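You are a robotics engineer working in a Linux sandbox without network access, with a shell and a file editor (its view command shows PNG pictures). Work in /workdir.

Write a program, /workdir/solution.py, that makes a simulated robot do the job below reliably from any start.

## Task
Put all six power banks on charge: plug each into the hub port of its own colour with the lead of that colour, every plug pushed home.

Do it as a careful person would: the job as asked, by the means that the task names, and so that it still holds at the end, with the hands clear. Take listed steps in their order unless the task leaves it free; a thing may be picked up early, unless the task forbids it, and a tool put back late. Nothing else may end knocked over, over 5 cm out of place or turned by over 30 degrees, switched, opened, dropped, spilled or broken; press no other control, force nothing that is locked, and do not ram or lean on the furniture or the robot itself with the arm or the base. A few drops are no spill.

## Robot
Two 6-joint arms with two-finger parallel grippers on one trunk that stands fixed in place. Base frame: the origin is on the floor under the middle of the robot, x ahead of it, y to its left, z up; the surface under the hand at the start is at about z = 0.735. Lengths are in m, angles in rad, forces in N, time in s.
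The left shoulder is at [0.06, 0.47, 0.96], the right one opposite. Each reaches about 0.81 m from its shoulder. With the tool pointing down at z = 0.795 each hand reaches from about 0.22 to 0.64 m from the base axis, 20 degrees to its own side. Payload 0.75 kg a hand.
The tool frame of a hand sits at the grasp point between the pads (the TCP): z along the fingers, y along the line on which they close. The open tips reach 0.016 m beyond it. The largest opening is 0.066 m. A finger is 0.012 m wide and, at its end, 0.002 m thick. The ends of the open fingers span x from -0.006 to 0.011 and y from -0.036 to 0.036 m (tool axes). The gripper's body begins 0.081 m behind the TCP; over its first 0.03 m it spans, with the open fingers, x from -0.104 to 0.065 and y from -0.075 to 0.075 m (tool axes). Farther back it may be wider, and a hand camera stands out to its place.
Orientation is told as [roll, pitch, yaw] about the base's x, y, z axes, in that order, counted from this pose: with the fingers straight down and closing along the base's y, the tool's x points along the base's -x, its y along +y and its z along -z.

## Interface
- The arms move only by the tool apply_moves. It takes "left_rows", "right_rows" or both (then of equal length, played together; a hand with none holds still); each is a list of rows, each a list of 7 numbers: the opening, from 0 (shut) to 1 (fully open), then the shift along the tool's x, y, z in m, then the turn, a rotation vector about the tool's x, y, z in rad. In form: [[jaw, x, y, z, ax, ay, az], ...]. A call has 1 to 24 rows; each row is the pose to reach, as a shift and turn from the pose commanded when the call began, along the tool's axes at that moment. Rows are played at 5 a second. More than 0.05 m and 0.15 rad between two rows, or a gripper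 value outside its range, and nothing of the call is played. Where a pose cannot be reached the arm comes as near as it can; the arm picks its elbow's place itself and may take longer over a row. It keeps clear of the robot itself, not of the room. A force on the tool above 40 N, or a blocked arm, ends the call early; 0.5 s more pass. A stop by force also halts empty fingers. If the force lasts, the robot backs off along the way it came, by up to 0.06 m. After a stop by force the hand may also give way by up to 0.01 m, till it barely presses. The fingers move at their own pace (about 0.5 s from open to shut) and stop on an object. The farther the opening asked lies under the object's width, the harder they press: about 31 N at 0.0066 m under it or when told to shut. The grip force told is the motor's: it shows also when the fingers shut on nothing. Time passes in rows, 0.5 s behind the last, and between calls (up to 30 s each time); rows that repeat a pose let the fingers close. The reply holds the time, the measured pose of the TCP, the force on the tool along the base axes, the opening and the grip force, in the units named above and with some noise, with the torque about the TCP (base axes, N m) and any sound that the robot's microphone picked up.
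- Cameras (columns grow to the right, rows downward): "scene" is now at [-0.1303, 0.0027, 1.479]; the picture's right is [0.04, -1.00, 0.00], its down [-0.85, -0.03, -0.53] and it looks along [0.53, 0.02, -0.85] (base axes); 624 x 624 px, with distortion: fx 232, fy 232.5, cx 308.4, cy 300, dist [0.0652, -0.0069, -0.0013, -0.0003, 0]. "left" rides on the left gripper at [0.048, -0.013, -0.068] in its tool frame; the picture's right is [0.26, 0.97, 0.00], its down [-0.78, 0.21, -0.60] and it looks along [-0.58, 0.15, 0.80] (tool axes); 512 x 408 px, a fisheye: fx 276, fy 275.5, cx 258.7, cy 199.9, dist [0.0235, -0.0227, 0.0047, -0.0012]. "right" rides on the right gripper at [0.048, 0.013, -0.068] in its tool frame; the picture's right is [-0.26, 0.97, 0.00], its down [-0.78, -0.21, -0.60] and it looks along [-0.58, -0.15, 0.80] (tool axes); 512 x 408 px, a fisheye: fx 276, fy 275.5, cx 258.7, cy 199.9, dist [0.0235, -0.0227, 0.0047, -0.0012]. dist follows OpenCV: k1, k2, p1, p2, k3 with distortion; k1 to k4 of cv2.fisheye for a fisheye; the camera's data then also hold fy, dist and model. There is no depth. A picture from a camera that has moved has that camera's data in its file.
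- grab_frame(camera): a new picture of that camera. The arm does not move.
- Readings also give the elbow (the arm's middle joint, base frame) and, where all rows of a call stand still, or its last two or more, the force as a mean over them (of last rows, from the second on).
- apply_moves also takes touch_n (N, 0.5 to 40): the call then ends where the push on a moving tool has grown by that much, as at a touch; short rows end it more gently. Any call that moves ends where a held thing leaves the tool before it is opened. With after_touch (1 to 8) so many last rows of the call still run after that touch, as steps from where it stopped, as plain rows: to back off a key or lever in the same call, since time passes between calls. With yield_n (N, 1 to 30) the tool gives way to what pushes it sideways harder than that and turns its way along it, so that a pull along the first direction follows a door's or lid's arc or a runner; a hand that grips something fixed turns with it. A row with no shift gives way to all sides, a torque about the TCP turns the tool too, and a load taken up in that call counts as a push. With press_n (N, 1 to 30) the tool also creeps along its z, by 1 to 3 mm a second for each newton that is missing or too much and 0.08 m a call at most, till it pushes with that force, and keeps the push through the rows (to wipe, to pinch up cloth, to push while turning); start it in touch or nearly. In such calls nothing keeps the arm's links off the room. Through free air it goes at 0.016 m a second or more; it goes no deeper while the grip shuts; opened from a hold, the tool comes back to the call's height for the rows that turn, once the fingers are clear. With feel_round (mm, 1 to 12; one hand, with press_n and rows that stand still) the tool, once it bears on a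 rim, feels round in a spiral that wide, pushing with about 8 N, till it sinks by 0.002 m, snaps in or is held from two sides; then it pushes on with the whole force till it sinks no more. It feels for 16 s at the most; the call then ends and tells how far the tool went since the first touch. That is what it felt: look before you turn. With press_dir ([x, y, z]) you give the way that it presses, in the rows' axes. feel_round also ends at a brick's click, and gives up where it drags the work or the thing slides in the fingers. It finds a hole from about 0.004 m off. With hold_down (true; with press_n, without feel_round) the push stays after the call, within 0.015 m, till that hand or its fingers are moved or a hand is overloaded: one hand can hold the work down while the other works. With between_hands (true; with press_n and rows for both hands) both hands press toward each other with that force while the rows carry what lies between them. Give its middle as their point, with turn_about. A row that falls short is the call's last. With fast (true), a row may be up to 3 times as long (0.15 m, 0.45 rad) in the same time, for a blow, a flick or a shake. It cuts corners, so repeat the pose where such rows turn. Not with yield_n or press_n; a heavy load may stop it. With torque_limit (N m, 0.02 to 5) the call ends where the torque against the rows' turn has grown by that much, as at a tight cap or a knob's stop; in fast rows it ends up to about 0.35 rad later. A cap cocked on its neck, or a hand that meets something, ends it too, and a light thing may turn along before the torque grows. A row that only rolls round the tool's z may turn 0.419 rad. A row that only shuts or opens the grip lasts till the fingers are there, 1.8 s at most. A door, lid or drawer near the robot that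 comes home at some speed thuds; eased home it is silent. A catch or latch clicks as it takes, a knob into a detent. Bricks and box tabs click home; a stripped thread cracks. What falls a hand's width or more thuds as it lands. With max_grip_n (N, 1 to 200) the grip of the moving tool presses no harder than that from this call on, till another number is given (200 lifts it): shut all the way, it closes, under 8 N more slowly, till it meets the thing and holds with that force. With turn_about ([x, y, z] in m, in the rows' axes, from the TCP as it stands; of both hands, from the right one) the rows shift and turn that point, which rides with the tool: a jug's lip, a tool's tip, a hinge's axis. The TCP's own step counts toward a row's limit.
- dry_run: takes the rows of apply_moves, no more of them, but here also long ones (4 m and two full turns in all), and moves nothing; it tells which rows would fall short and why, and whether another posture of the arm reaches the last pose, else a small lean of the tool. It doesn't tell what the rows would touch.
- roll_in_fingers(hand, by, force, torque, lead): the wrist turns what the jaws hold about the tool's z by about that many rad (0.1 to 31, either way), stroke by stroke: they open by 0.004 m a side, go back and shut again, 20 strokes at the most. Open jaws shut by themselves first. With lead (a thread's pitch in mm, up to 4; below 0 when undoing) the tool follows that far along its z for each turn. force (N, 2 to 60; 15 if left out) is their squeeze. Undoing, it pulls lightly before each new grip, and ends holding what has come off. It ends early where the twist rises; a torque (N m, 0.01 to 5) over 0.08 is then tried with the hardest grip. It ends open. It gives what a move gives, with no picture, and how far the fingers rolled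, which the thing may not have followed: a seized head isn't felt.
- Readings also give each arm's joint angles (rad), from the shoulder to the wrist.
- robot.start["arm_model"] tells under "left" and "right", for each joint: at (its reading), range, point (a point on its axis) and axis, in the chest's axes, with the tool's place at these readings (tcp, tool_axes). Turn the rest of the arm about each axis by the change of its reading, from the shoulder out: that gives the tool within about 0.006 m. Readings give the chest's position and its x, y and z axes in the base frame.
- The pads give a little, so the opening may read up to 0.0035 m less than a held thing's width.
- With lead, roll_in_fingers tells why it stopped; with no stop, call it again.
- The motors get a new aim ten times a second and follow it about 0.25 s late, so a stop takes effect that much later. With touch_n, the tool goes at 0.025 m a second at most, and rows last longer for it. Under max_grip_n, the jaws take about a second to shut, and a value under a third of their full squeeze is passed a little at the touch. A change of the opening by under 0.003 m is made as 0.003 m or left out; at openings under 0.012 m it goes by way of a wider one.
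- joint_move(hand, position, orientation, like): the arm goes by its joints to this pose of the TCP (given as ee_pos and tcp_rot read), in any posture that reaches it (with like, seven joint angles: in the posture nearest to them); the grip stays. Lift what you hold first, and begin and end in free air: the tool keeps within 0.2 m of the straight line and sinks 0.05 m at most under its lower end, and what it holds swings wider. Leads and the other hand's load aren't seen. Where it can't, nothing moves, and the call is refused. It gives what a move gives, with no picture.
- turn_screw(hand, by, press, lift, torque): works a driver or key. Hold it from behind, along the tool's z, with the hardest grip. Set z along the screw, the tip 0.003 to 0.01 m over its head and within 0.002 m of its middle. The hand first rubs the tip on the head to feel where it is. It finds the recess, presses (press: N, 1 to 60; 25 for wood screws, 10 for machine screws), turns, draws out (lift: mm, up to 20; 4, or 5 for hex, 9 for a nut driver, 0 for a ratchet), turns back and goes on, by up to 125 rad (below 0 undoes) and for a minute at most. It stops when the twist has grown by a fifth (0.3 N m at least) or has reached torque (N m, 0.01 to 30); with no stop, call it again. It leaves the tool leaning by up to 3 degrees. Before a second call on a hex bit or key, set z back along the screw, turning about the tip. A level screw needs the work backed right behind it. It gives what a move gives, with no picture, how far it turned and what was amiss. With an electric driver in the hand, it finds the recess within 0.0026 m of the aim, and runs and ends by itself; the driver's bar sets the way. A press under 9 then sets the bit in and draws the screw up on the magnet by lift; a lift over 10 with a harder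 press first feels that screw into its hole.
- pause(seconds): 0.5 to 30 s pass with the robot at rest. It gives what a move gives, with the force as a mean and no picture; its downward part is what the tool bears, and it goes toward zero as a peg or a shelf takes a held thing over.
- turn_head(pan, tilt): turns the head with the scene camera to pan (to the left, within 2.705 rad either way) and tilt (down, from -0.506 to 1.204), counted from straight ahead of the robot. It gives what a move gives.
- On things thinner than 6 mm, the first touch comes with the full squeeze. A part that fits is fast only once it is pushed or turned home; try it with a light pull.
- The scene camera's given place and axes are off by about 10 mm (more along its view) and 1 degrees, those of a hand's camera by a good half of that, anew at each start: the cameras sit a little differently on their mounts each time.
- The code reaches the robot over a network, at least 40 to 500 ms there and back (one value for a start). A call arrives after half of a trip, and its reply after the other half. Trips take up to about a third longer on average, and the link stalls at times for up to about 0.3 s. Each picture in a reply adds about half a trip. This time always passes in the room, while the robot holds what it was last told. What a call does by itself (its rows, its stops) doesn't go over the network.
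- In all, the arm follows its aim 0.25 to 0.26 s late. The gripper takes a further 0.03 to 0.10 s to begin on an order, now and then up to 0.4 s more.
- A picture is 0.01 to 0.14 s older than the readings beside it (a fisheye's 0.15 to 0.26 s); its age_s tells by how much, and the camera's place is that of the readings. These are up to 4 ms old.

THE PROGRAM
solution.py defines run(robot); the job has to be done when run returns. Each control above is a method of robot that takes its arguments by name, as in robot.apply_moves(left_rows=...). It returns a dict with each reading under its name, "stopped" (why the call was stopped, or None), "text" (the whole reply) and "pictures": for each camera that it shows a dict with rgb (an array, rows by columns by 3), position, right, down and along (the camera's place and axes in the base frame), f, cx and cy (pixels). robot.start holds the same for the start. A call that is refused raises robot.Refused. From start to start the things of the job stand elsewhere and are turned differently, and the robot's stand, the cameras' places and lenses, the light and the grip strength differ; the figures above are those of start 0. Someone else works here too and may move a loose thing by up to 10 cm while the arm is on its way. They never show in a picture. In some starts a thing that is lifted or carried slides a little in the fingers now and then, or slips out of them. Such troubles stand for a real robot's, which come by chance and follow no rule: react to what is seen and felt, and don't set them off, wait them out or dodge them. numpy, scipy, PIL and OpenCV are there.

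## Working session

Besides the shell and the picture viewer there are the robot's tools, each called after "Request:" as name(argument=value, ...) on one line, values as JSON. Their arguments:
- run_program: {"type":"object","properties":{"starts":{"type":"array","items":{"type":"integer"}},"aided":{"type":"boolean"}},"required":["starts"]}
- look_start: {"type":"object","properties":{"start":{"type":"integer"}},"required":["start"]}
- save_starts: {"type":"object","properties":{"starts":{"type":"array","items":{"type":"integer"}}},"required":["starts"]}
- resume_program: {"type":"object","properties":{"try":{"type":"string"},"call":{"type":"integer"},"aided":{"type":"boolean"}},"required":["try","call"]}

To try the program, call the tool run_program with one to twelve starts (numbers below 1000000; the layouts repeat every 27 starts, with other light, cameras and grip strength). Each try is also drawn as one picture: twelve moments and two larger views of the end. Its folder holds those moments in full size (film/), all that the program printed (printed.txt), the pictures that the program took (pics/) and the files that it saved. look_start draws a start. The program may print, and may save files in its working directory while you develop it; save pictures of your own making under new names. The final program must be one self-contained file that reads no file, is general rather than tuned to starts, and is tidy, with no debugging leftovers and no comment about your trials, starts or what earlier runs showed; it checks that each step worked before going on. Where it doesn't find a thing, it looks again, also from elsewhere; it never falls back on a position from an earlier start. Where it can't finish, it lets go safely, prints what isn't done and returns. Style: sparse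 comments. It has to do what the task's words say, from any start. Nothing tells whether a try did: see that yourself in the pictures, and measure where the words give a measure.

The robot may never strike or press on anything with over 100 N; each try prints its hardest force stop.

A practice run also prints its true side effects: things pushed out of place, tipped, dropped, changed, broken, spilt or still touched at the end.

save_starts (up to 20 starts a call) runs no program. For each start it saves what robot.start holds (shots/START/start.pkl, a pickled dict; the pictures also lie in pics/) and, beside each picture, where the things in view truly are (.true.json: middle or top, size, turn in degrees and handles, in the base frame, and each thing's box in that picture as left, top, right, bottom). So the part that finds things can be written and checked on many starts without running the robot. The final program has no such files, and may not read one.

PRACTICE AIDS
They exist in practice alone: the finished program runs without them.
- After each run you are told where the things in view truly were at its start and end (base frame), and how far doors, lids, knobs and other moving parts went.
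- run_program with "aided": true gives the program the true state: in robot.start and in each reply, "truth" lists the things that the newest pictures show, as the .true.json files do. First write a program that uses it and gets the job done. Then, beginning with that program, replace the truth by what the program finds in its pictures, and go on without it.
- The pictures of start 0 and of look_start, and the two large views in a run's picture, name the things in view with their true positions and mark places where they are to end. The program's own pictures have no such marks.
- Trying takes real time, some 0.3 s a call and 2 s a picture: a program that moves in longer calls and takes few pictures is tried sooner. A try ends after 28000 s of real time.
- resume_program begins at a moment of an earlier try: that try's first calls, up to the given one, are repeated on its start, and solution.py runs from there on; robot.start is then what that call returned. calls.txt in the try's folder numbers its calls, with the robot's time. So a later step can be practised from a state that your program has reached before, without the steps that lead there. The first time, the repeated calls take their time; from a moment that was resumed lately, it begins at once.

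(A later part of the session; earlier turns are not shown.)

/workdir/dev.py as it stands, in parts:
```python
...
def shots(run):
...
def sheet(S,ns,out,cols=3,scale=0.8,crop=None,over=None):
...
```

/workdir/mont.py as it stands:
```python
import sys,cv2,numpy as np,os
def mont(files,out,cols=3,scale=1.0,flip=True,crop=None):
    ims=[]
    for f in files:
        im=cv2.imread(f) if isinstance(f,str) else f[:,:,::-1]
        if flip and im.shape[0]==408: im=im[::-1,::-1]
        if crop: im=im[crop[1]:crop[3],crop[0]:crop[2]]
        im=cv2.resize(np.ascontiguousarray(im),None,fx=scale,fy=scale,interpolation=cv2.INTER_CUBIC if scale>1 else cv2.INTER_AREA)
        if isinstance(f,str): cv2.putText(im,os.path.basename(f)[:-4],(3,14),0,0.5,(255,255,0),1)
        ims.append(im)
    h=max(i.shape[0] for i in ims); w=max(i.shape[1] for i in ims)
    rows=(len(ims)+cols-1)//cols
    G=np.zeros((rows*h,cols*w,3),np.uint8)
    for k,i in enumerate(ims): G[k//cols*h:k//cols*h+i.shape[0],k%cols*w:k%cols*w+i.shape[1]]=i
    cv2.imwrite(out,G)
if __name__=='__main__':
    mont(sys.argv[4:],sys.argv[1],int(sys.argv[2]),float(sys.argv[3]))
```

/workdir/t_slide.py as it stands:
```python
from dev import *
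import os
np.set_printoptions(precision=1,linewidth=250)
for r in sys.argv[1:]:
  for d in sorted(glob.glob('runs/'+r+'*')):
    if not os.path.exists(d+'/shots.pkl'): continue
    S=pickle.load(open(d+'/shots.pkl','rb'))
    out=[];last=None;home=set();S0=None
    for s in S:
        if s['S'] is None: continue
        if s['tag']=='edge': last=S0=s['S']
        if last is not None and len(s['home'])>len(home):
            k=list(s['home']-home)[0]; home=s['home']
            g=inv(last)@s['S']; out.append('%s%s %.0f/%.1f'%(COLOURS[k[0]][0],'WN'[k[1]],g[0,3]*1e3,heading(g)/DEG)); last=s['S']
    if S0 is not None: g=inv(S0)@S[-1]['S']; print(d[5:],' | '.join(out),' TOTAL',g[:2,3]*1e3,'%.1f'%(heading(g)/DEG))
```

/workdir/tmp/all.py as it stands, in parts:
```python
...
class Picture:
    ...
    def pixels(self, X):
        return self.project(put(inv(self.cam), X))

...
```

Request:
run_program(starts=[8,26,7,19,10,13,23,29])

```text
start 8: the program ran to its end; ended at 1190 s after 682 calls; force stops 0; side effects: none; picture: runs/035_start8/film.png
truly, at the start (base frame, m): short red lead middle [0.506, 0.41, 0.737]; wide red plug middle [0.59, 0.427, 0.739], turned -92.0 degrees; narrow red plug middle [0.589, 0.387, 0.739], turned -92.0 degrees; short yellow lead middle [0.301, 0.288, 0.737]; wide yellow plug middle [0.386, 0.28, 0.739], turned -109.0 degrees; narrow yellow plug middle [0.374, 0.242, 0.739], turned -109.0 degrees; short green lead middle [0.36, 0.484, 0.737]; wide green plug middle [0.442, 0.51, 0.739], turned -86.0 degrees; narrow green plug middle [0.445, 0.47, 0.739], turned -86.0 degrees; short blue lead middle [0.418, -0.318, 0.737]; wide blue plug middle [0.487, -0.268, 0.739], turned -68.0 degrees; narrow blue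 plug middle [0.503, -0.304, 0.739], turned -68.0 degrees; short pink lead middle [0.441, -0.422, 0.737]; wide pink plug middle [0.512, -0.374, 0.739], turned -70.0 degrees; narrow pink plug middle [0.526, -0.412, 0.739], turned -70.0 degrees; short white lead middle [0.388, -0.208, 0.737]
truly, at the end (base frame, m): short red lead middle [0.414, 0.168, 0.769]; wide red plug middle [0.461, 0.199, 0.763], turned -87.0 degrees; narrow red plug middle [0.514, 0.172, 0.808], turned -87.0 degrees; short yellow lead middle [0.418, 0.11, 0.768]; wide yellow plug middle [0.464, 0.142, 0.763], turned -85.0 degrees; narrow yellow plug middle [0.517, 0.117, 0.808], turned -87.0 degrees; short green lead middle [0.42, 0.055, 0.769]; wide green plug middle [0.467, 0.087, 0.763], turned -87.0 degrees; narrow green plug middle [0.52, 0.061, 0.808], turned -87.0 degrees; short blue lead middle [0.42, -0.004, 0.781]; wide blue plug middle [0.469, 0.031, 0.763], turned -87.0 degrees; narrow blue plug middle [0.522, 0.005, 0.808], turned -87.0 degrees; short pink lead middle [0.423, -0.06, 0.78]; wide pink plug middle [0.472, -0.026, 0.763], turned -87.0 degrees; narrow pink plug middle [0.525, -0.051, 0.809], turned -87.0 degrees; short white lead middle [0.427, -0.118, 0.783]
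 [-0.2 -0.4 -0.4]
[676]  seat s 90 0.93 p 53 0.91 [-0.4 -0.1  0.1] [-0.1  0.5 -0.1]
[678]  seat s 64 1.00 p 45 0.87 [-1.1 -0.   0.1] [-0.3  1.1 -0.1]
CHECKED 12 678
                                                                                                                                                                                                                                                                                                                                                                                                                                                                                                                                                                                                                                                                                                                                                                                                                                                                                                                                                                                                                                                                                                                                                                                                                                                                                                                                                                                                                                                                                                                                                                                                                                                                                                                                                                                                                                                                                                                                                                                                                                                                                                                                                                                                                                                                                                                           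                                                                 
RESULT 12 home; tries 17 missing

start 26: the program ran to its end; ended at 1309 s after 834 calls; force stops 0; side effects: none; picture: runs/035_start26/film.png
truly, at the start (base frame, m): short red lead middle [0.507, 0.416, 0.737]; wide red plug middle [0.591, 0.402, 0.739], turned -113.0 degrees; narrow red plug middle [0.576, 0.365, 0.739], turned -113.0 degrees; short yellow lead middle [0.337, 0.256, 0.737]; wide yellow plug middle [0.419, 0.279, 0.739], turned -88.0 degrees; narrow yellow plug middle [0.422, 0.239, 0.739], turned -88.0 degrees; short green lead middle [0.43, 0.313, 0.737]; wide green plug middle [0.512, 0.332, 0.739], turned -87.0 degrees; narrow green plug middle [0.515, 0.292, 0.739], turned -87.0 degrees; short blue lead middle [0.519, -0.311, 0.737]; wide blue plug middle [0.604, -0.302, 0.739], turned -98.0 degrees; narrow blue plug middle [0.599, -0.342, 0.739], turned -98.0 degrees; short pink lead middle [0.445, -0.415, 0.737]; wide pink plug middle [0.527, -0.388, 0.739], turned -86.0 degrees; narrow pink plug middle [0.53, -0.428, 0.739], turned -86.0 degrees; short white lead middle [0.302, -0.263, 0.737]
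truly, at the end (base frame, m): short red lead middle [0.408, 0.16, 0.768]; wide red plug middle [0.461, 0.177, 0.763], turned -103.0 degrees; narrow red plug middle [0.506, 0.139, 0.808], turned -101.0 degrees; short yellow lead middle [0.397, 0.104, 0.769]; wide yellow plug middle [0.45, 0.122, 0.763], turned -101.0 degrees; narrow yellow plug middle [0.495, 0.084, 0.808], turned -101.0 degrees; short green lead middle [0.382, 0.05, 0.782]; wide green plug middle [0.439, 0.067, 0.763], turned -101.0 degrees; narrow green plug middle [0.484, 0.029, 0.808], turned -101.0 degrees; short blue lead middle [0.372, -0.01, 0.779]; wide blue plug middle [0.428, 0.012, 0.763], turned -101.0 degrees; narrow blue plug middle [0.473, -0.026, 0.808], turned -101.0 degrees; short pink lead middle [0.36, -0.064, 0.78]; wide pink plug middle [0.417, -0.043, 0.763], turned -101.0 degrees; narrow pink plug middle [0.46, -0.08, 0.808], turned -101.0 degrees; short white lead middle [0.354, -0.128, 0.774]
[-0.1 -0.7 -0.4]
[828]  seat s 102 0.92 p 62 0.97 [-0.5  0.2  0.1] [-0.3  0.2 -0.1]
[830]  seat s 48 0.98 p 37 0.71 [-0.3  0.1  0.1] [-0.   0.7 -0.2]
CHECKED 12 830
                                                                                                                                                                                                                                                                                                                                                                                                                                                                                                                                                                                                                                                                                                                                                                                                                                                                                                                                                                                                                                                                                                                                                                                                                                                                              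                                                                                                                                                                                                                                                                                                                                                                                                                                                                                                                                                                                                                                                                                                                                                                                                                                                                                                                                                                                                                                                                                                              
RESULT 12 home; tries 19 missing

start 7: the program ran to its end; ended at 1312 s after 764 calls; force stops 0; side effects: none; picture: runs/035_start7/film.png
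truly, at the start (base frame, m): short red lead middle [0.412, 0.268, 0.737]; wide red plug middle [0.478, 0.313, 0.739], turned -58.0 degrees; narrow red plug middle [0.5, 0.279, 0.739], turned -58.0 degrees; short yellow lead middle [0.339, 0.163, 0.737]; wide yellow plug middle [0.394, 0.229, 0.739], turned -53.0 degrees; narrow yellow plug middle [0.419, 0.197, 0.739], turned -53.0 degrees; short green lead middle [0.495, 0.264, 0.74]; wide green plug middle [0.567, 0.291, 0.739], turned -71.0 degrees; narrow green plug middle [0.581, 0.253, 0.739], turned -71.0 degrees; short blue lead middle [0.5, -0.295, 0.737]; wide blue plug middle [0.584, -0.279, 0.739], turned -94.0 degrees; narrow blue plug middle [0.582, -0.319, 0.739], turned -94.0 degrees; short pink lead middle [0.47, -0.451, 0.737]; wide pink plug middle [0.553, -0.429, 0.739], turned -89.0 degrees; narrow pink plug middle [0.554, -0.469, 0.739], turned -89.0 degrees; short white lead middle [0.301, -0.346, 0.737]
truly, at the end (base frame, m): short red lead middle [0.326, 0.086, 0.785]; wide red plug middle [0.38, 0.106, 0.763], turned -88.0 degrees; narrow red plug middle [0.431, 0.079, 0.808], turned -87.0 degrees; short yellow lead middle [0.332, 0.016, 0.78]; wide yellow plug middle [0.382, 0.05, 0.763], turned -88.0 degrees; narrow yellow plug middle [0.434, 0.024, 0.808], turned -87.0 degrees; short green lead middle [0.333, -0.02, 0.781]; wide green plug middle [0.384, -0.006, 0.763], turned -88.0 degrees; narrow green plug middle [0.436, -0.033, 0.808], turned -88.0 degrees; short blue lead middle [0.336, -0.096, 0.78]; wide blue plug middle [0.386, -0.062, 0.763], turned -88.0 degrees; narrow blue plug middle [0.438, -0.088, 0.808], turned -88.0 degrees; short pink lead middle [0.338,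 -0.15, 0.779]; wide pink plug middle [0.388, -0.118, 0.763], turned -88.0 degrees; narrow pink plug middle [0.441, -0.143, 0.808], turned -88.0 degrees; short white lead middle [0.341, -0.21, 0.782]
 [-0.   0.1 -0. ]
[758]  seat s 93 0.97 p 60 0.91 [-0.1 -0.2  0. ] [ 0.1 -0.8 -0.1]
[760]  seat s 43 1.00 p 46 0.87 [-0.7 -0.1  0.1] [-0.2  0.7  0.3]
CHECKED 12 760
                                                                                                                                                                                                                                                                                                                                                                                                                                                                                                                                                                                                                                                                                                                                                                                                                                                                                                                                                                                                                                                                                                                                                                                                                                                                                                                                                                                                                                                                                                                                                                                                                                                                                                                                                                                                                                                                                                                                                                                                                                                                                                                   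                                                                                                                                                                                                                                                                         
RESULT 12 home; tries 20 missing

start 19: the program ran to its end; ended at 2204 s after 1222 calls; force stops 0; side effects: none; picture: runs/035_start19/film.png
truly, at the start (base frame, m): short red lead middle [0.491, 0.275, 0.737]; wide red plug middle [0.55, 0.336, 0.739], turned -58.0 degrees; narrow red plug middle [0.572, 0.303, 0.739], turned -58.0 degrees; short yellow lead middle [0.481, 0.193, 0.737]; wide yellow plug middle [0.556, 0.233, 0.739], turned -75.0 degrees; narrow yellow plug middle [0.567, 0.195, 0.739], turned -75.0 degrees; short green lead middle [0.487, 0.446, 0.737]; wide green plug middle [0.572, 0.44, 0.739], turned -108.0 degrees; narrow green plug middle [0.56, 0.402, 0.739], turned -108.0 degrees; short blue lead middle [0.48, -0.244, 0.737]; wide blue plug middle [0.563, -0.264, 0.739], turned -117.0 degrees; narrow blue plug middle [0.546, -0.3, 0.739], turned -117.0 degrees; short pink lead middle [0.249, -0.481, 0.737]; wide pink plug middle [0.325, -0.441, 0.739], turned -76.0 degrees; narrow pink plug middle [0.335, -0.479, 0.739], turned -76.0 degrees; short white lead middle [0.373, -0.35, 0.737]
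truly, at the end (base frame, m): short red lead middle [0.383, 0.073, 0.779]; wide red plug middle [0.431, 0.111, 0.763], turned -85.0 degrees; narrow red plug middle [0.484, 0.087, 0.808], turned -84.0 degrees; short yellow lead middle [0.389, 0.018, 0.78]; wide yellow plug middle [0.436, 0.055, 0.763], turned -85.0 degrees; narrow yellow plug middle [0.49, 0.032, 0.808], turned -84.0 degrees; short green lead middle [0.395, -0.04, 0.781]; wide green plug middle [0.441, -0.001, 0.763], turned -84.0 degrees; narrow green plug middle [0.495, -0.024, 0.808], turned -84.0 degrees; short blue lead middle [0.426, -0.116, 0.785]; wide blue plug middle [0.451, -0.086, 0.744], turned 5.0 degrees; narrow blue plug middle [0.497, -0.085, 0.81], turned -71.0 degrees; short pink lead middle [0.467, -0.102, 0.809]; wide pink plug middle [0.451, -0.111, 0.764], turned -88.0 degrees; narrow pink plug middle [0.506, -0.135, 0.809], turned -85.0 degrees; short white lead middle [0.41, -0.206, 0.782]
-16.   72.2] [-108.7  124.6  -22. ] by [ 10.4 -38.6 -43.1]
[1196]  tug shift -2,-1 0.95 width 1.4 [ 0.6 -1.3 -6. ] [-0.2 -1.9  3.3]
[1216]STEP wide blue plug 1218
                                                                                                                                                                                                                                                                                                                                                                                                                                                                                                                                                                                                                                                                                                                                                                                                                                                                                                                                                                                                                                                                                                                                                                                                                                                                                     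                                                                                                                                                                                                                                                                                                                                                                                                                                                                                                                                                                                                                                                                                                                                                                                                                                                                                                                                                                                                                                                                                                       
RESULT 11 home; tries 36 missing bW

start 10: the program ran to its end; ended at 1321 s after 807 calls; force stops 0; side effects: none; picture: runs/035_start10/film.png
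truly, at the start (base frame, m): short red lead middle [0.311, 0.322, 0.737]; wide red plug middle [0.389, 0.358, 0.739], turned -79.0 degrees; narrow red plug middle [0.397, 0.319, 0.739], turned -79.0 degrees; short yellow lead middle [0.243, 0.179, 0.736]; wide yellow plug middle [0.304, 0.239, 0.739], turned -59.0 degrees; narrow yellow plug middle [0.325, 0.205, 0.739], turned -59.0 degrees; short green lead middle [0.496, 0.357, 0.737]; wide green plug middle [0.555, 0.419, 0.739], turned -57.0 degrees; narrow green plug middle [0.577, 0.386, 0.739], turned -57.0 degrees; short blue lead middle [0.444, -0.364, 0.737]; wide blue plug middle [0.52, -0.325, 0.739], turned -76.0 degrees; narrow blue plug middle [0.53, -0.364, 0.739], turned -76.0 degrees; short pink lead middle [0.342, -0.428, 0.737]; wide pink plug middle [0.427, -0.437, 0.739], turned -110.0 degrees; narrow pink plug middle [0.414, -0.475, 0.739], turned -110.0 degrees; short white lead middle [0.465, -0.176, 0.737]
truly, at the end (base frame, m): short red lead middle [0.389, 0.152, 0.78]; wide red plug middle [0.439, 0.184, 0.763], turned -91.0 degrees; narrow red plug middle [0.491, 0.154, 0.808], turned -90.0 degrees; short yellow lead middle [0.388, 0.095, 0.779]; wide yellow plug middle [0.439, 0.128, 0.763], turned -91.0 degrees; narrow yellow plug middle [0.49, 0.098, 0.808], turned -89.0 degrees; short green lead middle [0.387, 0.041, 0.778]; wide green plug middle [0.438, 0.072, 0.763], turned -91.0 degrees; narrow green plug middle [0.489, 0.042, 0.808], turned -90.0 degrees; short blue lead middle [0.386, -0.016, 0.779]; wide blue plug middle [0.437, 0.016, 0.763], turned -91.0 degrees; narrow blue plug middle [0.488, -0.013, 0.808], turned -91.0 degrees; short pink lead middle [0.384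, -0.07, 0.781]; wide pink plug middle [0.436, -0.041, 0.763], turned -91.0 degrees; narrow pink plug middle [0.486, -0.069, 0.808], turned -91.0 degrees; short white lead middle [0.388, -0.12, 0.801]
 [ 0.1 -0.4 -1.2]
[801]  seat s 88 0.94 p 58 0.91 [-0.5 -0.1  0.1] [-0.1  0.7  0.1]
[803]  seat s 73 0.97 p 39 0.75 [-0.4 -0.   0.1] [-0.1  1.4 -0.3]
CHECKED 12 803
                                                                                                                                                                                                                                                                                                                                                                                                                                                                                                                                                                                                                                                                                                                                                                                                                                                                                                                                                                                                                                                                                                                                                                                                                                                                                                                                                                                                                                                                                                                                                                                                                                                                                                                                                                                                                                                                                                                                                                                                                                                                                                                  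                                                                                                                                                                                                                                                                          
RESULT 12 home; tries 21 missing

start 13: the program ran to its end; ended at 1144 s after 707 calls; force stops 0; side effects: none; picture: runs/035_start13/film.png
truly, at the start (base frame, m): short red lead middle [0.454, 0.266, 0.737]; wide red plug middle [0.525, 0.314, 0.739], turned -70.0 degrees; narrow red plug middle [0.539, 0.276, 0.739], turned -70.0 degrees; short yellow lead middle [0.403, 0.163, 0.737]; wide yellow plug middle [0.479, 0.202, 0.739], turned -76.0 degrees; narrow yellow plug middle [0.489, 0.163, 0.739], turned -76.0 degrees; short green lead middle [0.27, 0.337, 0.737]; wide green plug middle [0.355, 0.326, 0.739], turned -111.0 degrees; narrow green plug middle [0.341, 0.288, 0.739], turned -111.0 degrees; short blue lead middle [0.428, -0.458, 0.737]; wide blue plug middle [0.497, -0.408, 0.739], turned -68.0 degrees; narrow blue plug middle [0.513, -0.445, 0.739], turned -68.0 degrees; short pink lead middle [0.454, -0.528, 0.737]; wide pink plug middle [0.536, -0.504, 0.739], turned -88.0 degrees; narrow pink plug middle [0.538, -0.544, 0.739], turned -88.0 degrees; short white lead middle [0.313, -0.322, 0.737]
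truly, at the end (base frame, m): short red lead middle [0.356, 0.057, 0.77]; wide red plug middle [0.409, 0.078, 0.763], turned -101.0 degrees; narrow red plug middle [0.456, 0.04, 0.808], turned -100.0 degrees; short yellow lead middle [0.344, -0.004, 0.783]; wide yellow plug middle [0.4, 0.021, 0.763], turned -98.0 degrees; narrow yellow plug middle [0.446, -0.015, 0.808], turned -99.0 degrees; short green lead middle [0.335, -0.057, 0.779]; wide green plug middle [0.39, -0.034, 0.763], turned -100.0 degrees; narrow green plug middle [0.436, -0.071, 0.808], turned -100.0 degrees; short blue lead middle [0.325, -0.111, 0.778]; wide blue plug middle [0.381, -0.089, 0.763], turned -100.0 degrees; narrow blue plug middle [0.426, -0.125, 0.808], turned -100.0 degrees; short pink lead middle [0.315, -0.166, 0.78]; wide pink plug middle [0.371, -0.144, 0.763], turned -100.0 degrees; narrow pink plug middle [0.417, -0.18, 0.809], turned -100.0 degrees; short white lead middle [0.306, -0.224, 0.781]
. ] [0.2 0.  0. ]
[701]  seat s 93 0.97 p 58 0.92 [-0.6 -0.1  0.1] [-0.3  0.2  0. ]
[703]  seat s 57 1.00 p 48 0.91 [-0.8  0.1  0.1] [-0.4  0.5  0.2]
CHECKED 12 703
                                                                                                                                                                                                                                                                                                                                                                                                                                                                                                                                                                                                                                                                                                                                                                                                                                                                                                                                                                                                                                                                                                                                                                                                                                                                         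                                                                                                                                                                                                                                                                                                                                                                                                                                                                                                                                                                                                                                                                                                                                                                                                                                                                                                                                                                                                                                                                                                                   
RESULT 12 home; tries 18 missing

start 23: the program ran to its end; ended at 1499 s after 886 calls; force stops 1, the hardest at 40 N; side effects: none; picture: runs/035_start23/film.png
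truly, at the start (base frame, m): short red lead middle [0.434, 0.253, 0.741]; wide red plug middle [0.511, 0.288, 0.739], turned -79.0 degrees; narrow red plug middle [0.519, 0.249, 0.739], turned -79.0 degrees; short yellow lead middle [0.355, 0.243, 0.737]; wide yellow plug middle [0.439, 0.227, 0.739], turned -114.0 degrees; narrow yellow plug middle [0.423, 0.191, 0.739], turned -114.0 degrees; short green lead middle [0.482, 0.401, 0.737]; wide green plug middle [0.565, 0.382, 0.739], turned -117.0 degrees; narrow green plug middle [0.548, 0.346, 0.739], turned -117.0 degrees; short blue lead middle [0.29, -0.443, 0.737]; wide blue plug middle [0.341, -0.374, 0.739], turned -50.0 degrees; narrow blue plug middle [0.367, -0.404, 0.739], turned -50.0 degrees; short pink lead middle [0.449, -0.431, 0.737]; wide pink plug middle [0.533, -0.416, 0.739], turned -94.0 degrees; narrow pink plug middle [0.531, -0.456, 0.739], turned -94.0 degrees; short white lead middle [0.454, -0.312, 0.737]
truly, at the end (base frame, m): short red lead middle [0.381, 0.117, 0.785]; wide red plug middle [0.439, 0.134, 0.763], turned -102.0 degrees; narrow red plug middle [0.483, 0.095, 0.808], turned -102.0 degrees; short yellow lead middle [0.37, 0.062, 0.783]; wide yellow plug middle [0.427, 0.079, 0.763], turned -102.0 degrees; narrow yellow plug middle [0.471, 0.04, 0.808], turned -102.0 degrees; short green lead middle [0.358, 0.003, 0.779]; wide green plug middle [0.415, 0.025, 0.763], turned -102.0 degrees; narrow green plug middle [0.459, -0.014, 0.808], turned -102.0 degrees; short blue lead middle [0.346, -0.05, 0.779]; wide blue plug middle [0.403, -0.03, 0.763], turned -102.0 degrees; narrow blue plug middle [0.447, -0.068, 0.808], turned -102.0 degrees; short pink lead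 middle [0.335, -0.103, 0.775]; wide pink plug middle [0.391, -0.085, 0.763], turned -102.0 degrees; narrow pink plug middle [0.434, -0.122, 0.808], turned -102.0 degrees; short white lead middle [0.323, -0.162, 0.782]
[-0.1 -0.6 -0.7]
[880]  seat s 102 0.94 p 55 0.85 [-0.5  0.   0.1] [-0.2  0.6 -0.1]
[882]  seat s 56 0.97 p 48 0.91 [-0.8  0.4  0.1] [-0.4  0.4 -0.4]
CHECKED 12 882
                                                                                                                                                                                                                                                                                                                                                                                                                                                                                                                                                                                                                                                                                                                                                                                                                                                                                                                                                                                                                                                                                                                                                                                                                                                                                                                                                                                                                                                                                                                                                                                                                                                                                                                                                                                                                                                                                                                                                                                                                                                                                                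                                                                                                                                                                                                                                                                                            
RESULT 12 home; tries 20 missing

start 29: the program ran to its end; ended at 1178 s after 730 calls; force stops 0; side effects: none; picture: runs/035_start29/film.png
truly, at the start (base frame, m): short red lead middle [0.353, 0.172, 0.737]; wide red plug middle [0.428, 0.212, 0.739], turned -76.0 degrees; narrow red plug middle [0.439, 0.174, 0.739], turned -76.0 degrees; short yellow lead middle [0.288, 0.146, 0.738]; wide yellow plug middle [0.368, 0.128, 0.74], turned -117.0 degrees; narrow yellow plug middle [0.359, 0.092, 0.739], turned -118.0 degrees; short green lead middle [0.356, 0.264, 0.737]; wide green plug middle [0.413, 0.328, 0.739], turned -55.0 degrees; narrow green plug middle [0.436, 0.295, 0.739], turned -55.0 degrees; short blue lead middle [0.389, -0.501, 0.737]; wide blue plug middle [0.474, -0.495, 0.739], turned -100.0 degrees; narrow blue plug middle [0.468, -0.534, 0.739], turned -100.0 degrees; short pink lead middle [0.272, -0.614, 0.737]; wide pink plug middle [0.349, -0.576, 0.739], turned -78.0 degrees; narrow pink plug middle [0.358, -0.615, 0.739], turned -78.0 degrees; short white lead middle [0.401, -0.407, 0.737]
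truly, at the end (base frame, m): short red lead middle [0.284, -0.024, 0.781]; wide red plug middle [0.334, 0.009, 0.763], turned -89.0 degrees; narrow red plug middle [0.386, -0.019, 0.808], turned -88.0 degrees; short yellow lead middle [0.285, -0.08, 0.785]; wide yellow plug middle [0.335, -0.048, 0.763], turned -89.0 degrees; narrow yellow plug middle [0.388, -0.075, 0.808], turned -88.0 degrees; short green lead middle [0.286, -0.134, 0.789]; wide green plug middle [0.337, -0.104, 0.763], turned -89.0 degrees; narrow green plug middle [0.389, -0.13, 0.809], turned -89.0 degrees; short blue lead middle [0.288, -0.192, 0.779]; wide blue plug middle [0.338, -0.16, 0.763], turned -89.0 degrees; narrow blue plug middle [0.39, -0.186, 0.808], turned -89.0 degrees; short pink lead middle [0.289, -0.248, 0.781]; wide pink plug middle [0.339, -0.215, 0.763], turned -89.0 degrees; narrow pink plug middle [0.392, -0.242, 0.808], turned -89.0 degrees; short white lead middle [0.291, -0.305, 0.782]
 [-0.2 -0.3 -0. ]
[724]  seat s 79 0.96 p 60 0.95 [-0.1  0.   0.1] [-0.  -0.2 -0.1]
[726]  seat s 51 0.98 p 45 0.85 [-0.6  0.3  0.2] [-0.3  1.1 -0. ]
CHECKED 12 726
                                                                                                                                                                                                                                                                                                                                                                                                                                                                                                                                                                                                                                                                                                                                                                                                                                                                                                                                                                                                                                                                                                                                                                                                                                                                           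                                                                                                                                                                                                                                                                                                                                                                                                                                                                                                                                                                                                                                                                                                                                                                                                                                                                                                                                                                                                                                                                                                                 
RESULT 12 home; tries 19 missing
```

```bash
cd /workdir; python3 summ.py 035_start19; python3 summ.py 035_start8 035_start26 035_start7 035_start10 035_start13 035_start23 035_start29 -q | grep -v "FERRY.*STEP .W$"; python3 t_slide.py 035 | sed 's/ .*TOTAL/ /'
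```

```text
== 035_start19
 !! [24] EDGE [254. 252.]
 L53T [53] FERRY red left 26 [-50 79] -0 3,-9 0.90 width 2.0 STEP rW
 L55T [81] rW c0.00 l 0.45: m.93 n.88 o.78 SLID al3 push<16.0,9.2>* seat(60,1.00,0.) HOME rW
[125] rN c0.00 l 0.45: m.98 n.91 o.79 SLID al3 push<9.5,3.2> al2 push<18.0,4.>* seat(41,0.85,0.4) HOME rN
 L53T [183] FERRY yellow left 27 [-65 8] -17 -10,-8 0.92 width 0.0 !! [185] missed the yellow cord
 L53T [205] FERRY yellow left 26 [-65 8] -17 -11,-7 0.94 width 2.0 STEP yW
 L55T [234] yW c0.00 l 0.45: m.96 n.88 o.79 al5 push<18.0,10.4>* seat(57,0.95,0.6) HOME yW
[282] yN c0.25 l 0.55: m1 n.85 o.76 al2 push<14.0,9.4>* seat(44,0.92,0.4) HOME yN
 L51T [323] FERRY green left 26 [-50 -33] -0 -2,-10 0.89 width 2.0 STEP gW
 L56T [355] gW c0.00 r 0.45: m.97 n.80 o.81 al4 push<16.0,11.9>* seat(55,0.93,0.3) HOME gW
[394] gN c0.07 r 0.55: m.96 n.91 o.73 al3 push<16.0,10.2>* seat(41,0.85,0.6) HOME gN
 L56T  !! [429] NOTE draw narrow blue plug 0.67 0.00 [ 27.7 -35.5] bend [ 432.8 -213.3  737. ]
[429] bN c0.67 r 0.0 RELAY: m.95 n.87 o.84 STEP bN
 L55T [448] FERRY blue right 27 [ -50 -104] -0 2,-10 0.95 width 2.7 STEP bW
 L30F  L29F  L29F [478] bW c0.23 r 0.12 RELAY: m.99 n.85 o.58 STEP bW
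 L14F  L29F  L31F [499] FERRY blue right 27 [ -50 -104] -0 -1,1 1.00 width 0.7 STEP bW
 L25F  L30F  L29F [527] bW c0.17 r 0.12 RELAY: m.96 n.81 o.60 STEP bW
 L28F  L28F  L25F [551] bN c0.42 r 0.35 RELAY: m.91 n.93 o.88 STEP bN
 L54F  L54F  L32F  !! [574] NOTE white lies on blue
 L56T [576] FERRY white right 28 [ 10 -276] -0 -8,8 0.79 width 1.4 STEP wW
 L54F  L54F  L32F [607] FERRY blue right 28 [ -50 -104] -0 6,-4 0.77 width 1.7 STEP bW
 L49F  L28F  L30F [639] FERRY blue right 26 [ -50 -104] -0 2,6 0.72 width 1.4 STEP bW
 L54F  L53T  !! [664] NOTE white lies on blue
 L55T [666] FERRY white right 27 [ -20 -276] -0 -8,7 0.81 width 2.0 STEP wW
 L55T [690] FERRY blue right 27 [ -50 -104] -0 -5,16 0.86 width 1.7 STEP bW
 L42F  L44F  L44F  !! [720] NOTE white lies on blue
 L56T [722] FERRY white right 28 [ -20 -276] -0 -6,7 0.88 width 1.7 STEP wW
 L44F  L44F  L44F [751] FERRY blue right 26 [ -50 -104] -0 1,-3 0.82 width 1.4 STEP bW
[775] bW c0.20 r 0.12 RELAY: m.99 n.78 o.61 STEP bW
[793] bW c0.17 r 0.25 RELAY: m.97 n.86 o.58 STEP bW
 L55T  !! [810] NOTE draw wide pink plug 0.56 0.00 [54.6 25. ] bend [ 203.9 -479.1  737. ]
 !! [810] NOTE draw narrow pink plug 0.43 0.00 [59.7  6.4] bend [ 203.9 -479.1  737. ]
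[810] pN c0.43 r 0.0 RELAY: m.95 n.95 o.96 STEP pN
 L56T [828] FERRY pink right 28 [ -50 -145] -0 0,-14 0.95 width 1.7 STEP pW
 L55T [855] pW c0.03 r 0.45: m.86 n.85 o.88 al2 push<16.0,10.1>* seat(56,0.97,0.1) HOME pW
[895] pN c0.00 r 0.45: m.95 n.91 o.85 al2 push<16.0,8.4>* seat(47,0.96,0.6) HOME pN
 L56T [934] wW c0.26 r 0.25: m.87 n.71 o.70 SLID al3 push<16.0,9.8>* seat(61,0.91,-0.6) HOME wW
[977] wN c0.00 r 0.45: m.79 n.55 o.48 SLID al8 push<12.0,6.8>* seat(35,0.67,0.) HOME wN
[1033] bN c0.00 r 0.45: m.97 n.74 o.75 SLID al4 push<18.0,8.5>* seat(26,1.00,0.2) HOME bN
 !! [1100] could not follow the blue cord
 seat(26,1.00,0.3) !! [1132] could not follow the blue cord
 seat(26,1.00,-0.1) !! [1162] could not follow the blue cord
 seat(25,0.96,-0.1)[1194] TUG bW right 28 -2,-1 0.95 width 1.4 STEP bW
RESULT 11 home; tries 36 missing bW
== 035_start8
 !! [26] EDGE [300. 298.]
 seat(63,1.00,-0.) seat(39,0.78,0.) seat(63,0.98,-0.9) seat(45,0.90,0.8) seat(60,0.95,-0.) seat(44,0.88,0.7) seat(58,0.92,0.1) seat(34,0.71,-0.4) seat(53,1.00,0.) seat(50,1.00,0.1) seat(53,0.91,-0.4) seat(45,0.87,-1.1) CHECKED 12 678
RESULT 12 home; tries 17 missing
== 035_start26
 !! [26] EDGE [302. 308.]
 L56T [188] yW c0.00 l 0.45: m.99 n.76 o.69 SLID al3 push<14.0,9.2>* seat(56,0.95,0.6) HOME yW
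 L55T [299] gW c0.00 l 0.45: m.95 n.78 o.66 SLID al3 push<16.0,9.7>* seat(57,0.97,0.3) HOME gW
[336] gN c0.01 l 0.45: m1 n.74 o.58 SLID al3 push<16.0,8.2>* seat(40,0.80,0.6) HOME gN
 L55T [395] bW c0.00 l 0.45: m.89 n.74 o.70 SLID al2 push<16.0,8.8>* seat(55,0.93,0.4) HOME bW
[431] bN c0.35 r 0.55: m1 n.71 o.77 al2 push<22.0,1.9> al3 push<18.0,5.8>* seat(36,0.77,-0.1) HOME bN
[662] wN c0.00 r 0.45: m.92 n.80 o.85 al2 push<9.5,-0.> seat(18,0.35,-7.) seat(10,0.19,-5.2) seat(9,0.16,-5.) seat(8,0.14,-5.3) seat(6,0.12,0.7) STEP wN
[735] TUG wN right 6 -4,-2 0.97 width 1.3 STEP wN
 seat(64,1.00,-0.5) seat(49,0.96,0.) seat(64,0.98,0.3) seat(50,1.00,0.1) seat(61,0.95,0.2) seat(48,0.96,0.4) seat(61,0.95,0.) seat(44,0.92,-0.2) seat(54,1.00,0.) seat(49,0.98,-1.3) seat(62,0.97,-0.5) seat(37,0.71,-0.3) CHECKED 12 830
RESULT 12 home; tries 19 missing
== 035_start7
 !! [24] EDGE [250. 252.]
 L54T  !! [51] NOTE green lies on red
 L54T  !! [365] NOTE draw narrow blue plug 0.61 0.00 [ 26.8 -13.4] bend [ 449.7 -286.4  737. ]
[365] bN c0.61 r 0.12 RELAY: m.98 n.97 o.94 STEP bN
 L56T [403] bW c0.00 r 0.45: m.99 n.87 o.86 al4 push<22.0,0.6> al2 push<16.0,10.8>* seat(62,1.00,0.2) HOME bW
 L55T  !! [496] NOTE draw wide pink plug 0.08 0.00 [29.4  6. ] bend [ 421.6 -440.9  737. ]
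 !! [496] NOTE draw narrow pink plug 0.07 0.00 [29.8 -3.6] bend [ 421.6 -440.9  737. ]
[496] pN c0.07 r 0.25 RELAY: m.98 n.98 o.92 STEP pN
[698] wN c0.00 r 0.45: m.85 n.88 o.89 SLID al3 push<14.0,6.5>* seat(46,0.90,-0.6) HOME wN
 seat(64,1.00,-0.1) seat(51,1.00,-1.9) seat(64,1.00,0.1) seat(51,1.00,0.5) seat(64,1.00,-0.) seat(51,1.00,0.5) seat(64,1.00,0.) seat(51,1.00,-0.1) seat(65,1.00,-0.1) seat(51,1.00,-0.2) seat(60,0.91,-0.1) seat(46,0.87,-0.7) CHECKED 12 760
RESULT 12 home; tries 20 missing
== 035_start10
 !! [26] EDGE [254. 252.]
 L53T  !! [57] NOTE yellow is in the lane of red
 L55T  !! [59] NOTE draw wide yellow plug 1.28 0.00 [41.9 16.4] bend [202.4 155.3 737. ]
 !! [59] NOTE draw narrow yellow plug 0.43 0.00 [56.3 20.7] bend [202.4 155.3 737. ]
[59] yN c0.43 l 0.35 RELAY: m1 n.96 o.98 STEP yN
 L55T  !! [76] NOTE yellow is in the lane of red
[260] yN c0.00 l 0.45: m1 n.98 o.96 SLID al4 push<20.0,8.4>* seat(50,0.98,0.4) HOME yN
 L55T  !! [305] NOTE draw wide green plug 0.05 0.00 [22.9 19.4] bend [449.8 313.8 737. ]
 !! [305] NOTE draw narrow green plug 0.07 0.00 [27.8 11.3] bend [449.8 313.8 737. ]
[305] gW c0.05 l 0.35 RELAY: m.97 n.85 o.75 STEP gW
[385] gN c0.06 l 0.45: m1 n.91 o.87 SLID SLID al4 push<16.0,8.4>* seat(49,0.98,0.5) HOME gN
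 L56T  !! [521] NOTE white is in the lane of pink
 L28F  L28F  L28F [658] wW c0.32 r 0.0 RELAY: m.66 n.81 o.79 STEP wW
 L30F  L50T [677] wW c0.14 r 0.35: m.80 n.75 o.71 SLID al2 push<20.0,6.7>* seat(58,0.89,-0.5) HOME wW
 seat(65,1.00,-0.5) seat(48,0.94,-0.8) seat(65,1.00,0.) seat(51,0.98,-0.1) seat(64,0.98,-0.) seat(50,0.98,0.2) seat(64,0.98,-0.1) seat(42,0.88,0.3) seat(51,1.00,0.) seat(47,0.94,-1.5) seat(58,0.91,-0.5) seat(39,0.75,-0.4) CHECKED 12 803
RESULT 12 home; tries 21 missing
== 035_start13
 !! [24] EDGE [250. 242.]
[120] rN c0.06 l 0.35: m1 n.81 o.83 SLID al2 push<18.0,8.>* seat(47,0.94,0.5) HOME rN
 L56T  !! [160] NOTE draw wide yellow plug 0.06 0.00 [28.  10.8] bend [354.8 154.4 737. ]
 !! [160] NOTE draw narrow yellow plug 1.10 0.00 [28.2 10.3] bend [354.8 154.4 737. ]
[160] yW c0.06 l 0.35 RELAY: m1 n.81 o.66 STEP yW
[241] yN c0.12 l 0.45: m.98 n.75 o.72 SLID al2 push<18.0,8.7>* seat(37,0.77,0.8) HOME yN
 seat(64,1.00,-0.8) seat(50,0.98,-0.3) seat(62,0.97,0.) seat(49,0.98,0.9) seat(62,0.97,0.2) seat(51,1.00,0.3) seat(53,1.00,0.1) seat(51,1.00,0.) seat(64,1.00,-0.2) seat(51,1.00,0.1) seat(58,0.92,-0.6) seat(48,0.91,-0.8) CHECKED 12 703
RESULT 12 home; tries 18 missing
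== 035_start23
 !! [26] EDGE [252. 246.]
 L55T  !! [47] NOTE yellow lies on red
[143] rN c0.06 l 0.35: m1 n.95 o.91 SLID al3 push<14.0,7.5>* seat(49,0.98,0.6) HOME rN
[230] yN c0.00 l 0.45: m1 n.84 o.80 al2 push<18.0,3.> SHORT ['stops so far: 1, the hardest at 40 N', 'stopped in row 4 (left seat(6,0.12,-6.7) seat(6,0.12,-6.1) seat(6,0.12,-5.3) seat(6,0.12,-5.2) seat(6,0.12,-6.4) STEP yN
[293] TUG yN left 3 0,-1 0.99 width 1.9 STEP yN
[422] gN c0.18 l 0.55: m1 n.79 o.61 SLID al3 push<16.0,7.5>* seat(48,0.98,0.7) HOME gN
[524] bN c0.00 r 0.45: m1 n.75 o.72 al5 push<22.0,1.9> al2 push<18.0,10.3>* seat(50,1.00,0.3) HOME bN
[666] pN c0.00 r 0.45: m.93 n.87 o.70 al4 push<9.5,2.> al2 push<9.5,2.4> al3 push<16.0,8.6>* seat(50,1.00,0.5) HOME pN
[809] wN c0.00 r 0.45: m.89 n.69 o.81 SLID al9 push<9.5,5.9>* seat(43,0.84,-0.8) HOME wN
 seat(65,1.00,-0.2) seat(51,1.00,-0.6) seat(65,1.00,0.1) seat(50,0.98,0.4) seat(64,0.98,-0.3) seat(51,1.00,0.7) seat(52,1.00,0.) seat(51,1.00,-0.6) seat(63,0.98,-0.1) seat(47,0.92,-1.5) seat(55,0.85,-0.5) seat(48,0.91,-0.8) CHECKED 12 882
RESULT 12 home; tries 20 missing
== 035_start29
 !! [24] EDGE [200. 198.]
 L57T  !! [47] NOTE yellow lies on red
 L55T  !! [375] NOTE draw wide blue plug 0.12 0.00 [30.  -0.1] bend [ 345.9 -494.8  737. ]
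 !! [375] NOTE draw narrow blue plug 0.12 0.00 [28.4 -9.8] bend [ 345.9 -494.8  737. ]
[375] bW c0.12 r 0.12 RELAY: m.98 n.94 o.91 STEP bW
[448] bN c0.00 r 0.45: m.97 n.80 o.88 SLID al2 push<16.0,8.2>* seat(49,0.98,0.7) HOME bN
[547] pN c0.06 r 0.45: m.93 n.83 o.77 SLID al3 push<14.0,8.3>* seat(47,0.92,0.4) HOME pN
 L56T [619] wW c0.27 r 0.55: m.90 n.77 o.77 SLID al3 push<16.0,9.8>* seat(56,0.86,-0.4) HOME wW
[663] wN c0.39 r 0.35: m.87 n.81 o.78 SLID al2 push<14.0,8.4>* seat(43,0.83,-0.5) HOME wN
 seat(64,1.00,-0.1) seat(49,0.98,0.5) seat(63,1.00,0.2) seat(43,0.86,1.1) seat(61,0.95,-0.3) seat(51,1.00,-0.5) seat(65,1.00,0.1) seat(48,0.94,-0.1) seat(56,0.98,-0.1) seat(51,1.00,-0.5) seat(60,0.95,-0.1) seat(45,0.85,-0.6) CHECKED 12 726
RESULT 12 home; tries 19 missing
035_start10  [0.4 1.1] -0.2
035_start13  [1.  1.1] -0.0
035_start19  [-3.  2.] 0.4
035_start23  [1.1 0. ] 0.0
035_start26  [ 0.  -1.8] 0.1
035_start29  [-0.  -0.2] -0.1
035_start7  [0.8 1. ] 0.2
035_start8  [1.2 1.5] 0.5
```

View /workdir/runs/035_start19/film.png

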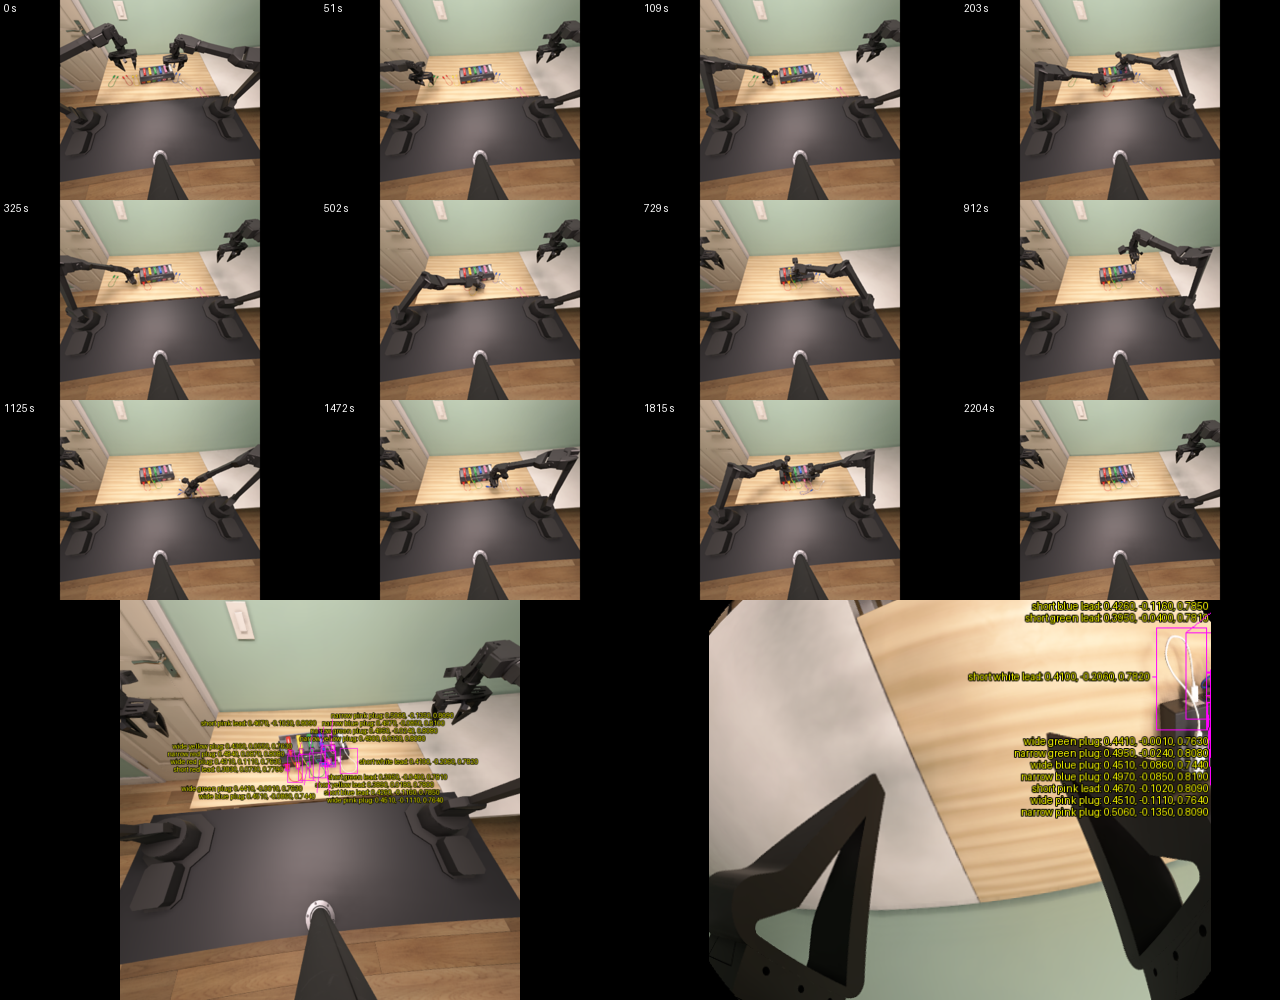

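```bash
cd /workdir; cat dev.py | head -50; python3 - <<'E'
from dev import *
S=shots('035_start19')
print([(s['n'],s['tag'][:2]) for s in S if 420<s['n']<800])
E
```

```text
import glob,pickle,json,sys,os
src=''.join(open(f).read() for f in sorted(glob.glob('/workdir/src/*.py')))
open('/workdir/tmp/all.py','w').write(src)
exec(compile(src,'/workdir/tmp/all.py','exec'))
def loadpic(path):
    d=json.load(open(path.replace('.png','.json'))); d['rgb']=cv2.imread(path)[:,:,::-1].copy(); return Picture(d)
from mont import mont
np.set_printoptions(suppress=True,linewidth=200,precision=3)
def topic(d):
    p=Picture(dict(rgb=d['rgb'],f=d['lens'][0][0],fy=d['lens'][0][1],cx=d['lens'][1][0],cy=d['lens'][1][1],dist=d['lens'][2],model='fisheye',position=d['cam'][:3,3],right=d['cam'][:3,0],down=d['cam'][:3,1],along=d['cam'][:3,2]))
    if d.get('mount') is not None: p.hidden=finger_shadow(p,d['mount'],d['width'],2)
    return p
def log(*a): print(*a)
def show(T): return '%s %s'%(T[:3,3]*1e3,rotvec(T)/DEG)
def shots(run):
    if isinstance(run,int): run=sorted(glob.glob('/workdir/runs/%03d_*'%run))[0]
    elif not run.startswith('/'): run=sorted(glob.glob('/workdir/runs/'+run+'*'))[0]
    L=pickle.load(open(run+'/shots.pkl','rb')); out={}
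    F=sorted([f for f in glob.glob(run+'/pics/*.png') if 'scene' not in f],key=lambda f:int(os.path.basename(f).split('_')[0]))[-len(L):]
    for d,f in zip(L,F):
        assert d['hand'] in os.path.basename(f)
        d['file']=f; out[d['n']]=d
    return out
def getpic(d):
    if 'rgb' not in d: d['rgb']=cv2.imread(d['file'])[:,:,::-1].copy()
    return topic(d)

def sheet(S,ns,out,cols=3,scale=0.8,crop=None,over=None):
    ims=[]
    for n in ns:
        d=S[n]; p=getpic(d); im=d['rgb'].copy()
        if over: im=over(d,p,im)
        im=np.ascontiguousarray(im[::-1,::-1])
        if crop: im=im[crop[1]:crop[3],crop[0]:crop[2]]
        im=cv2.resize(np.ascontiguousarray(im),None,fx=scale,fy=scale,interpolation=cv2.INTER_CUBIC if scale>1 else cv2.INTER_AREA)
        cv2.putText(im,'%d %s'%(n,d['tag']),(3,14),0,0.5,(0,255,255),1); ims.append(im)
    mont(ims,out,cols,1.0,flip=False)Traceback (most recent call last):
  File "<stdin>", line 3, in <module>
TypeError: 'int' object is not subscriptable
```

```bash
cd /workdir; python3 - <<'E'
from dev import *
S=shots('035_start19')
print(' '.join('%d%s'%(s['n'],s['tag'][:2]) for s in S.values() if 420<s['n']<800))
def over(d,p,im):
    im=im.copy()
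    if 'line' in d:
        for u in p.pixels(d['line'])[::2]: cv2.circle(im,tuple(int(v) for v in u),1,(255,0,255),-1)
    return im
ns=[n for n in S if 420<n<800 and 'line' in S[n]]
print(ns)
sheet(S,[ns[i] for i in (0,1,2,5,8,11,14,18,21)],'tmp/a.png',3,0.85)
E
```

```text
427se 429gl 431mi 433ne 439op 448gl 450ho 470gl 472gl 474gl 476gl 478gl 480mi 482ne 486op 495gl 497gl 499gl 501ho 519gl 521gl 523gl 525gl 527gl 529mi 531ne 536op 545gl 547gl 549gl 551gl 553mi 555ne 559op 570gl 572gl 574gl 576gl 578ho 603gl 605gl 607gl 609ho 635gl 637gl 639gl 641ho 662gl 664gl 666gl 668ho 690gl 692ho 716gl 718gl 720gl 722gl 724ho 747gl 749gl 751gl 753ho 773gl 775gl 777mi 779ne 784op 793gl 795mi 797ne
[429, 448, 470, 472, 474, 495, 497, 499, 519, 521, 523, 545, 547, 549, 570, 572, 574, 576, 603, 605, 607, 635, 637, 639, 662, 664, 666, 690, 716, 718, 720, 722, 747, 749, 751]
```

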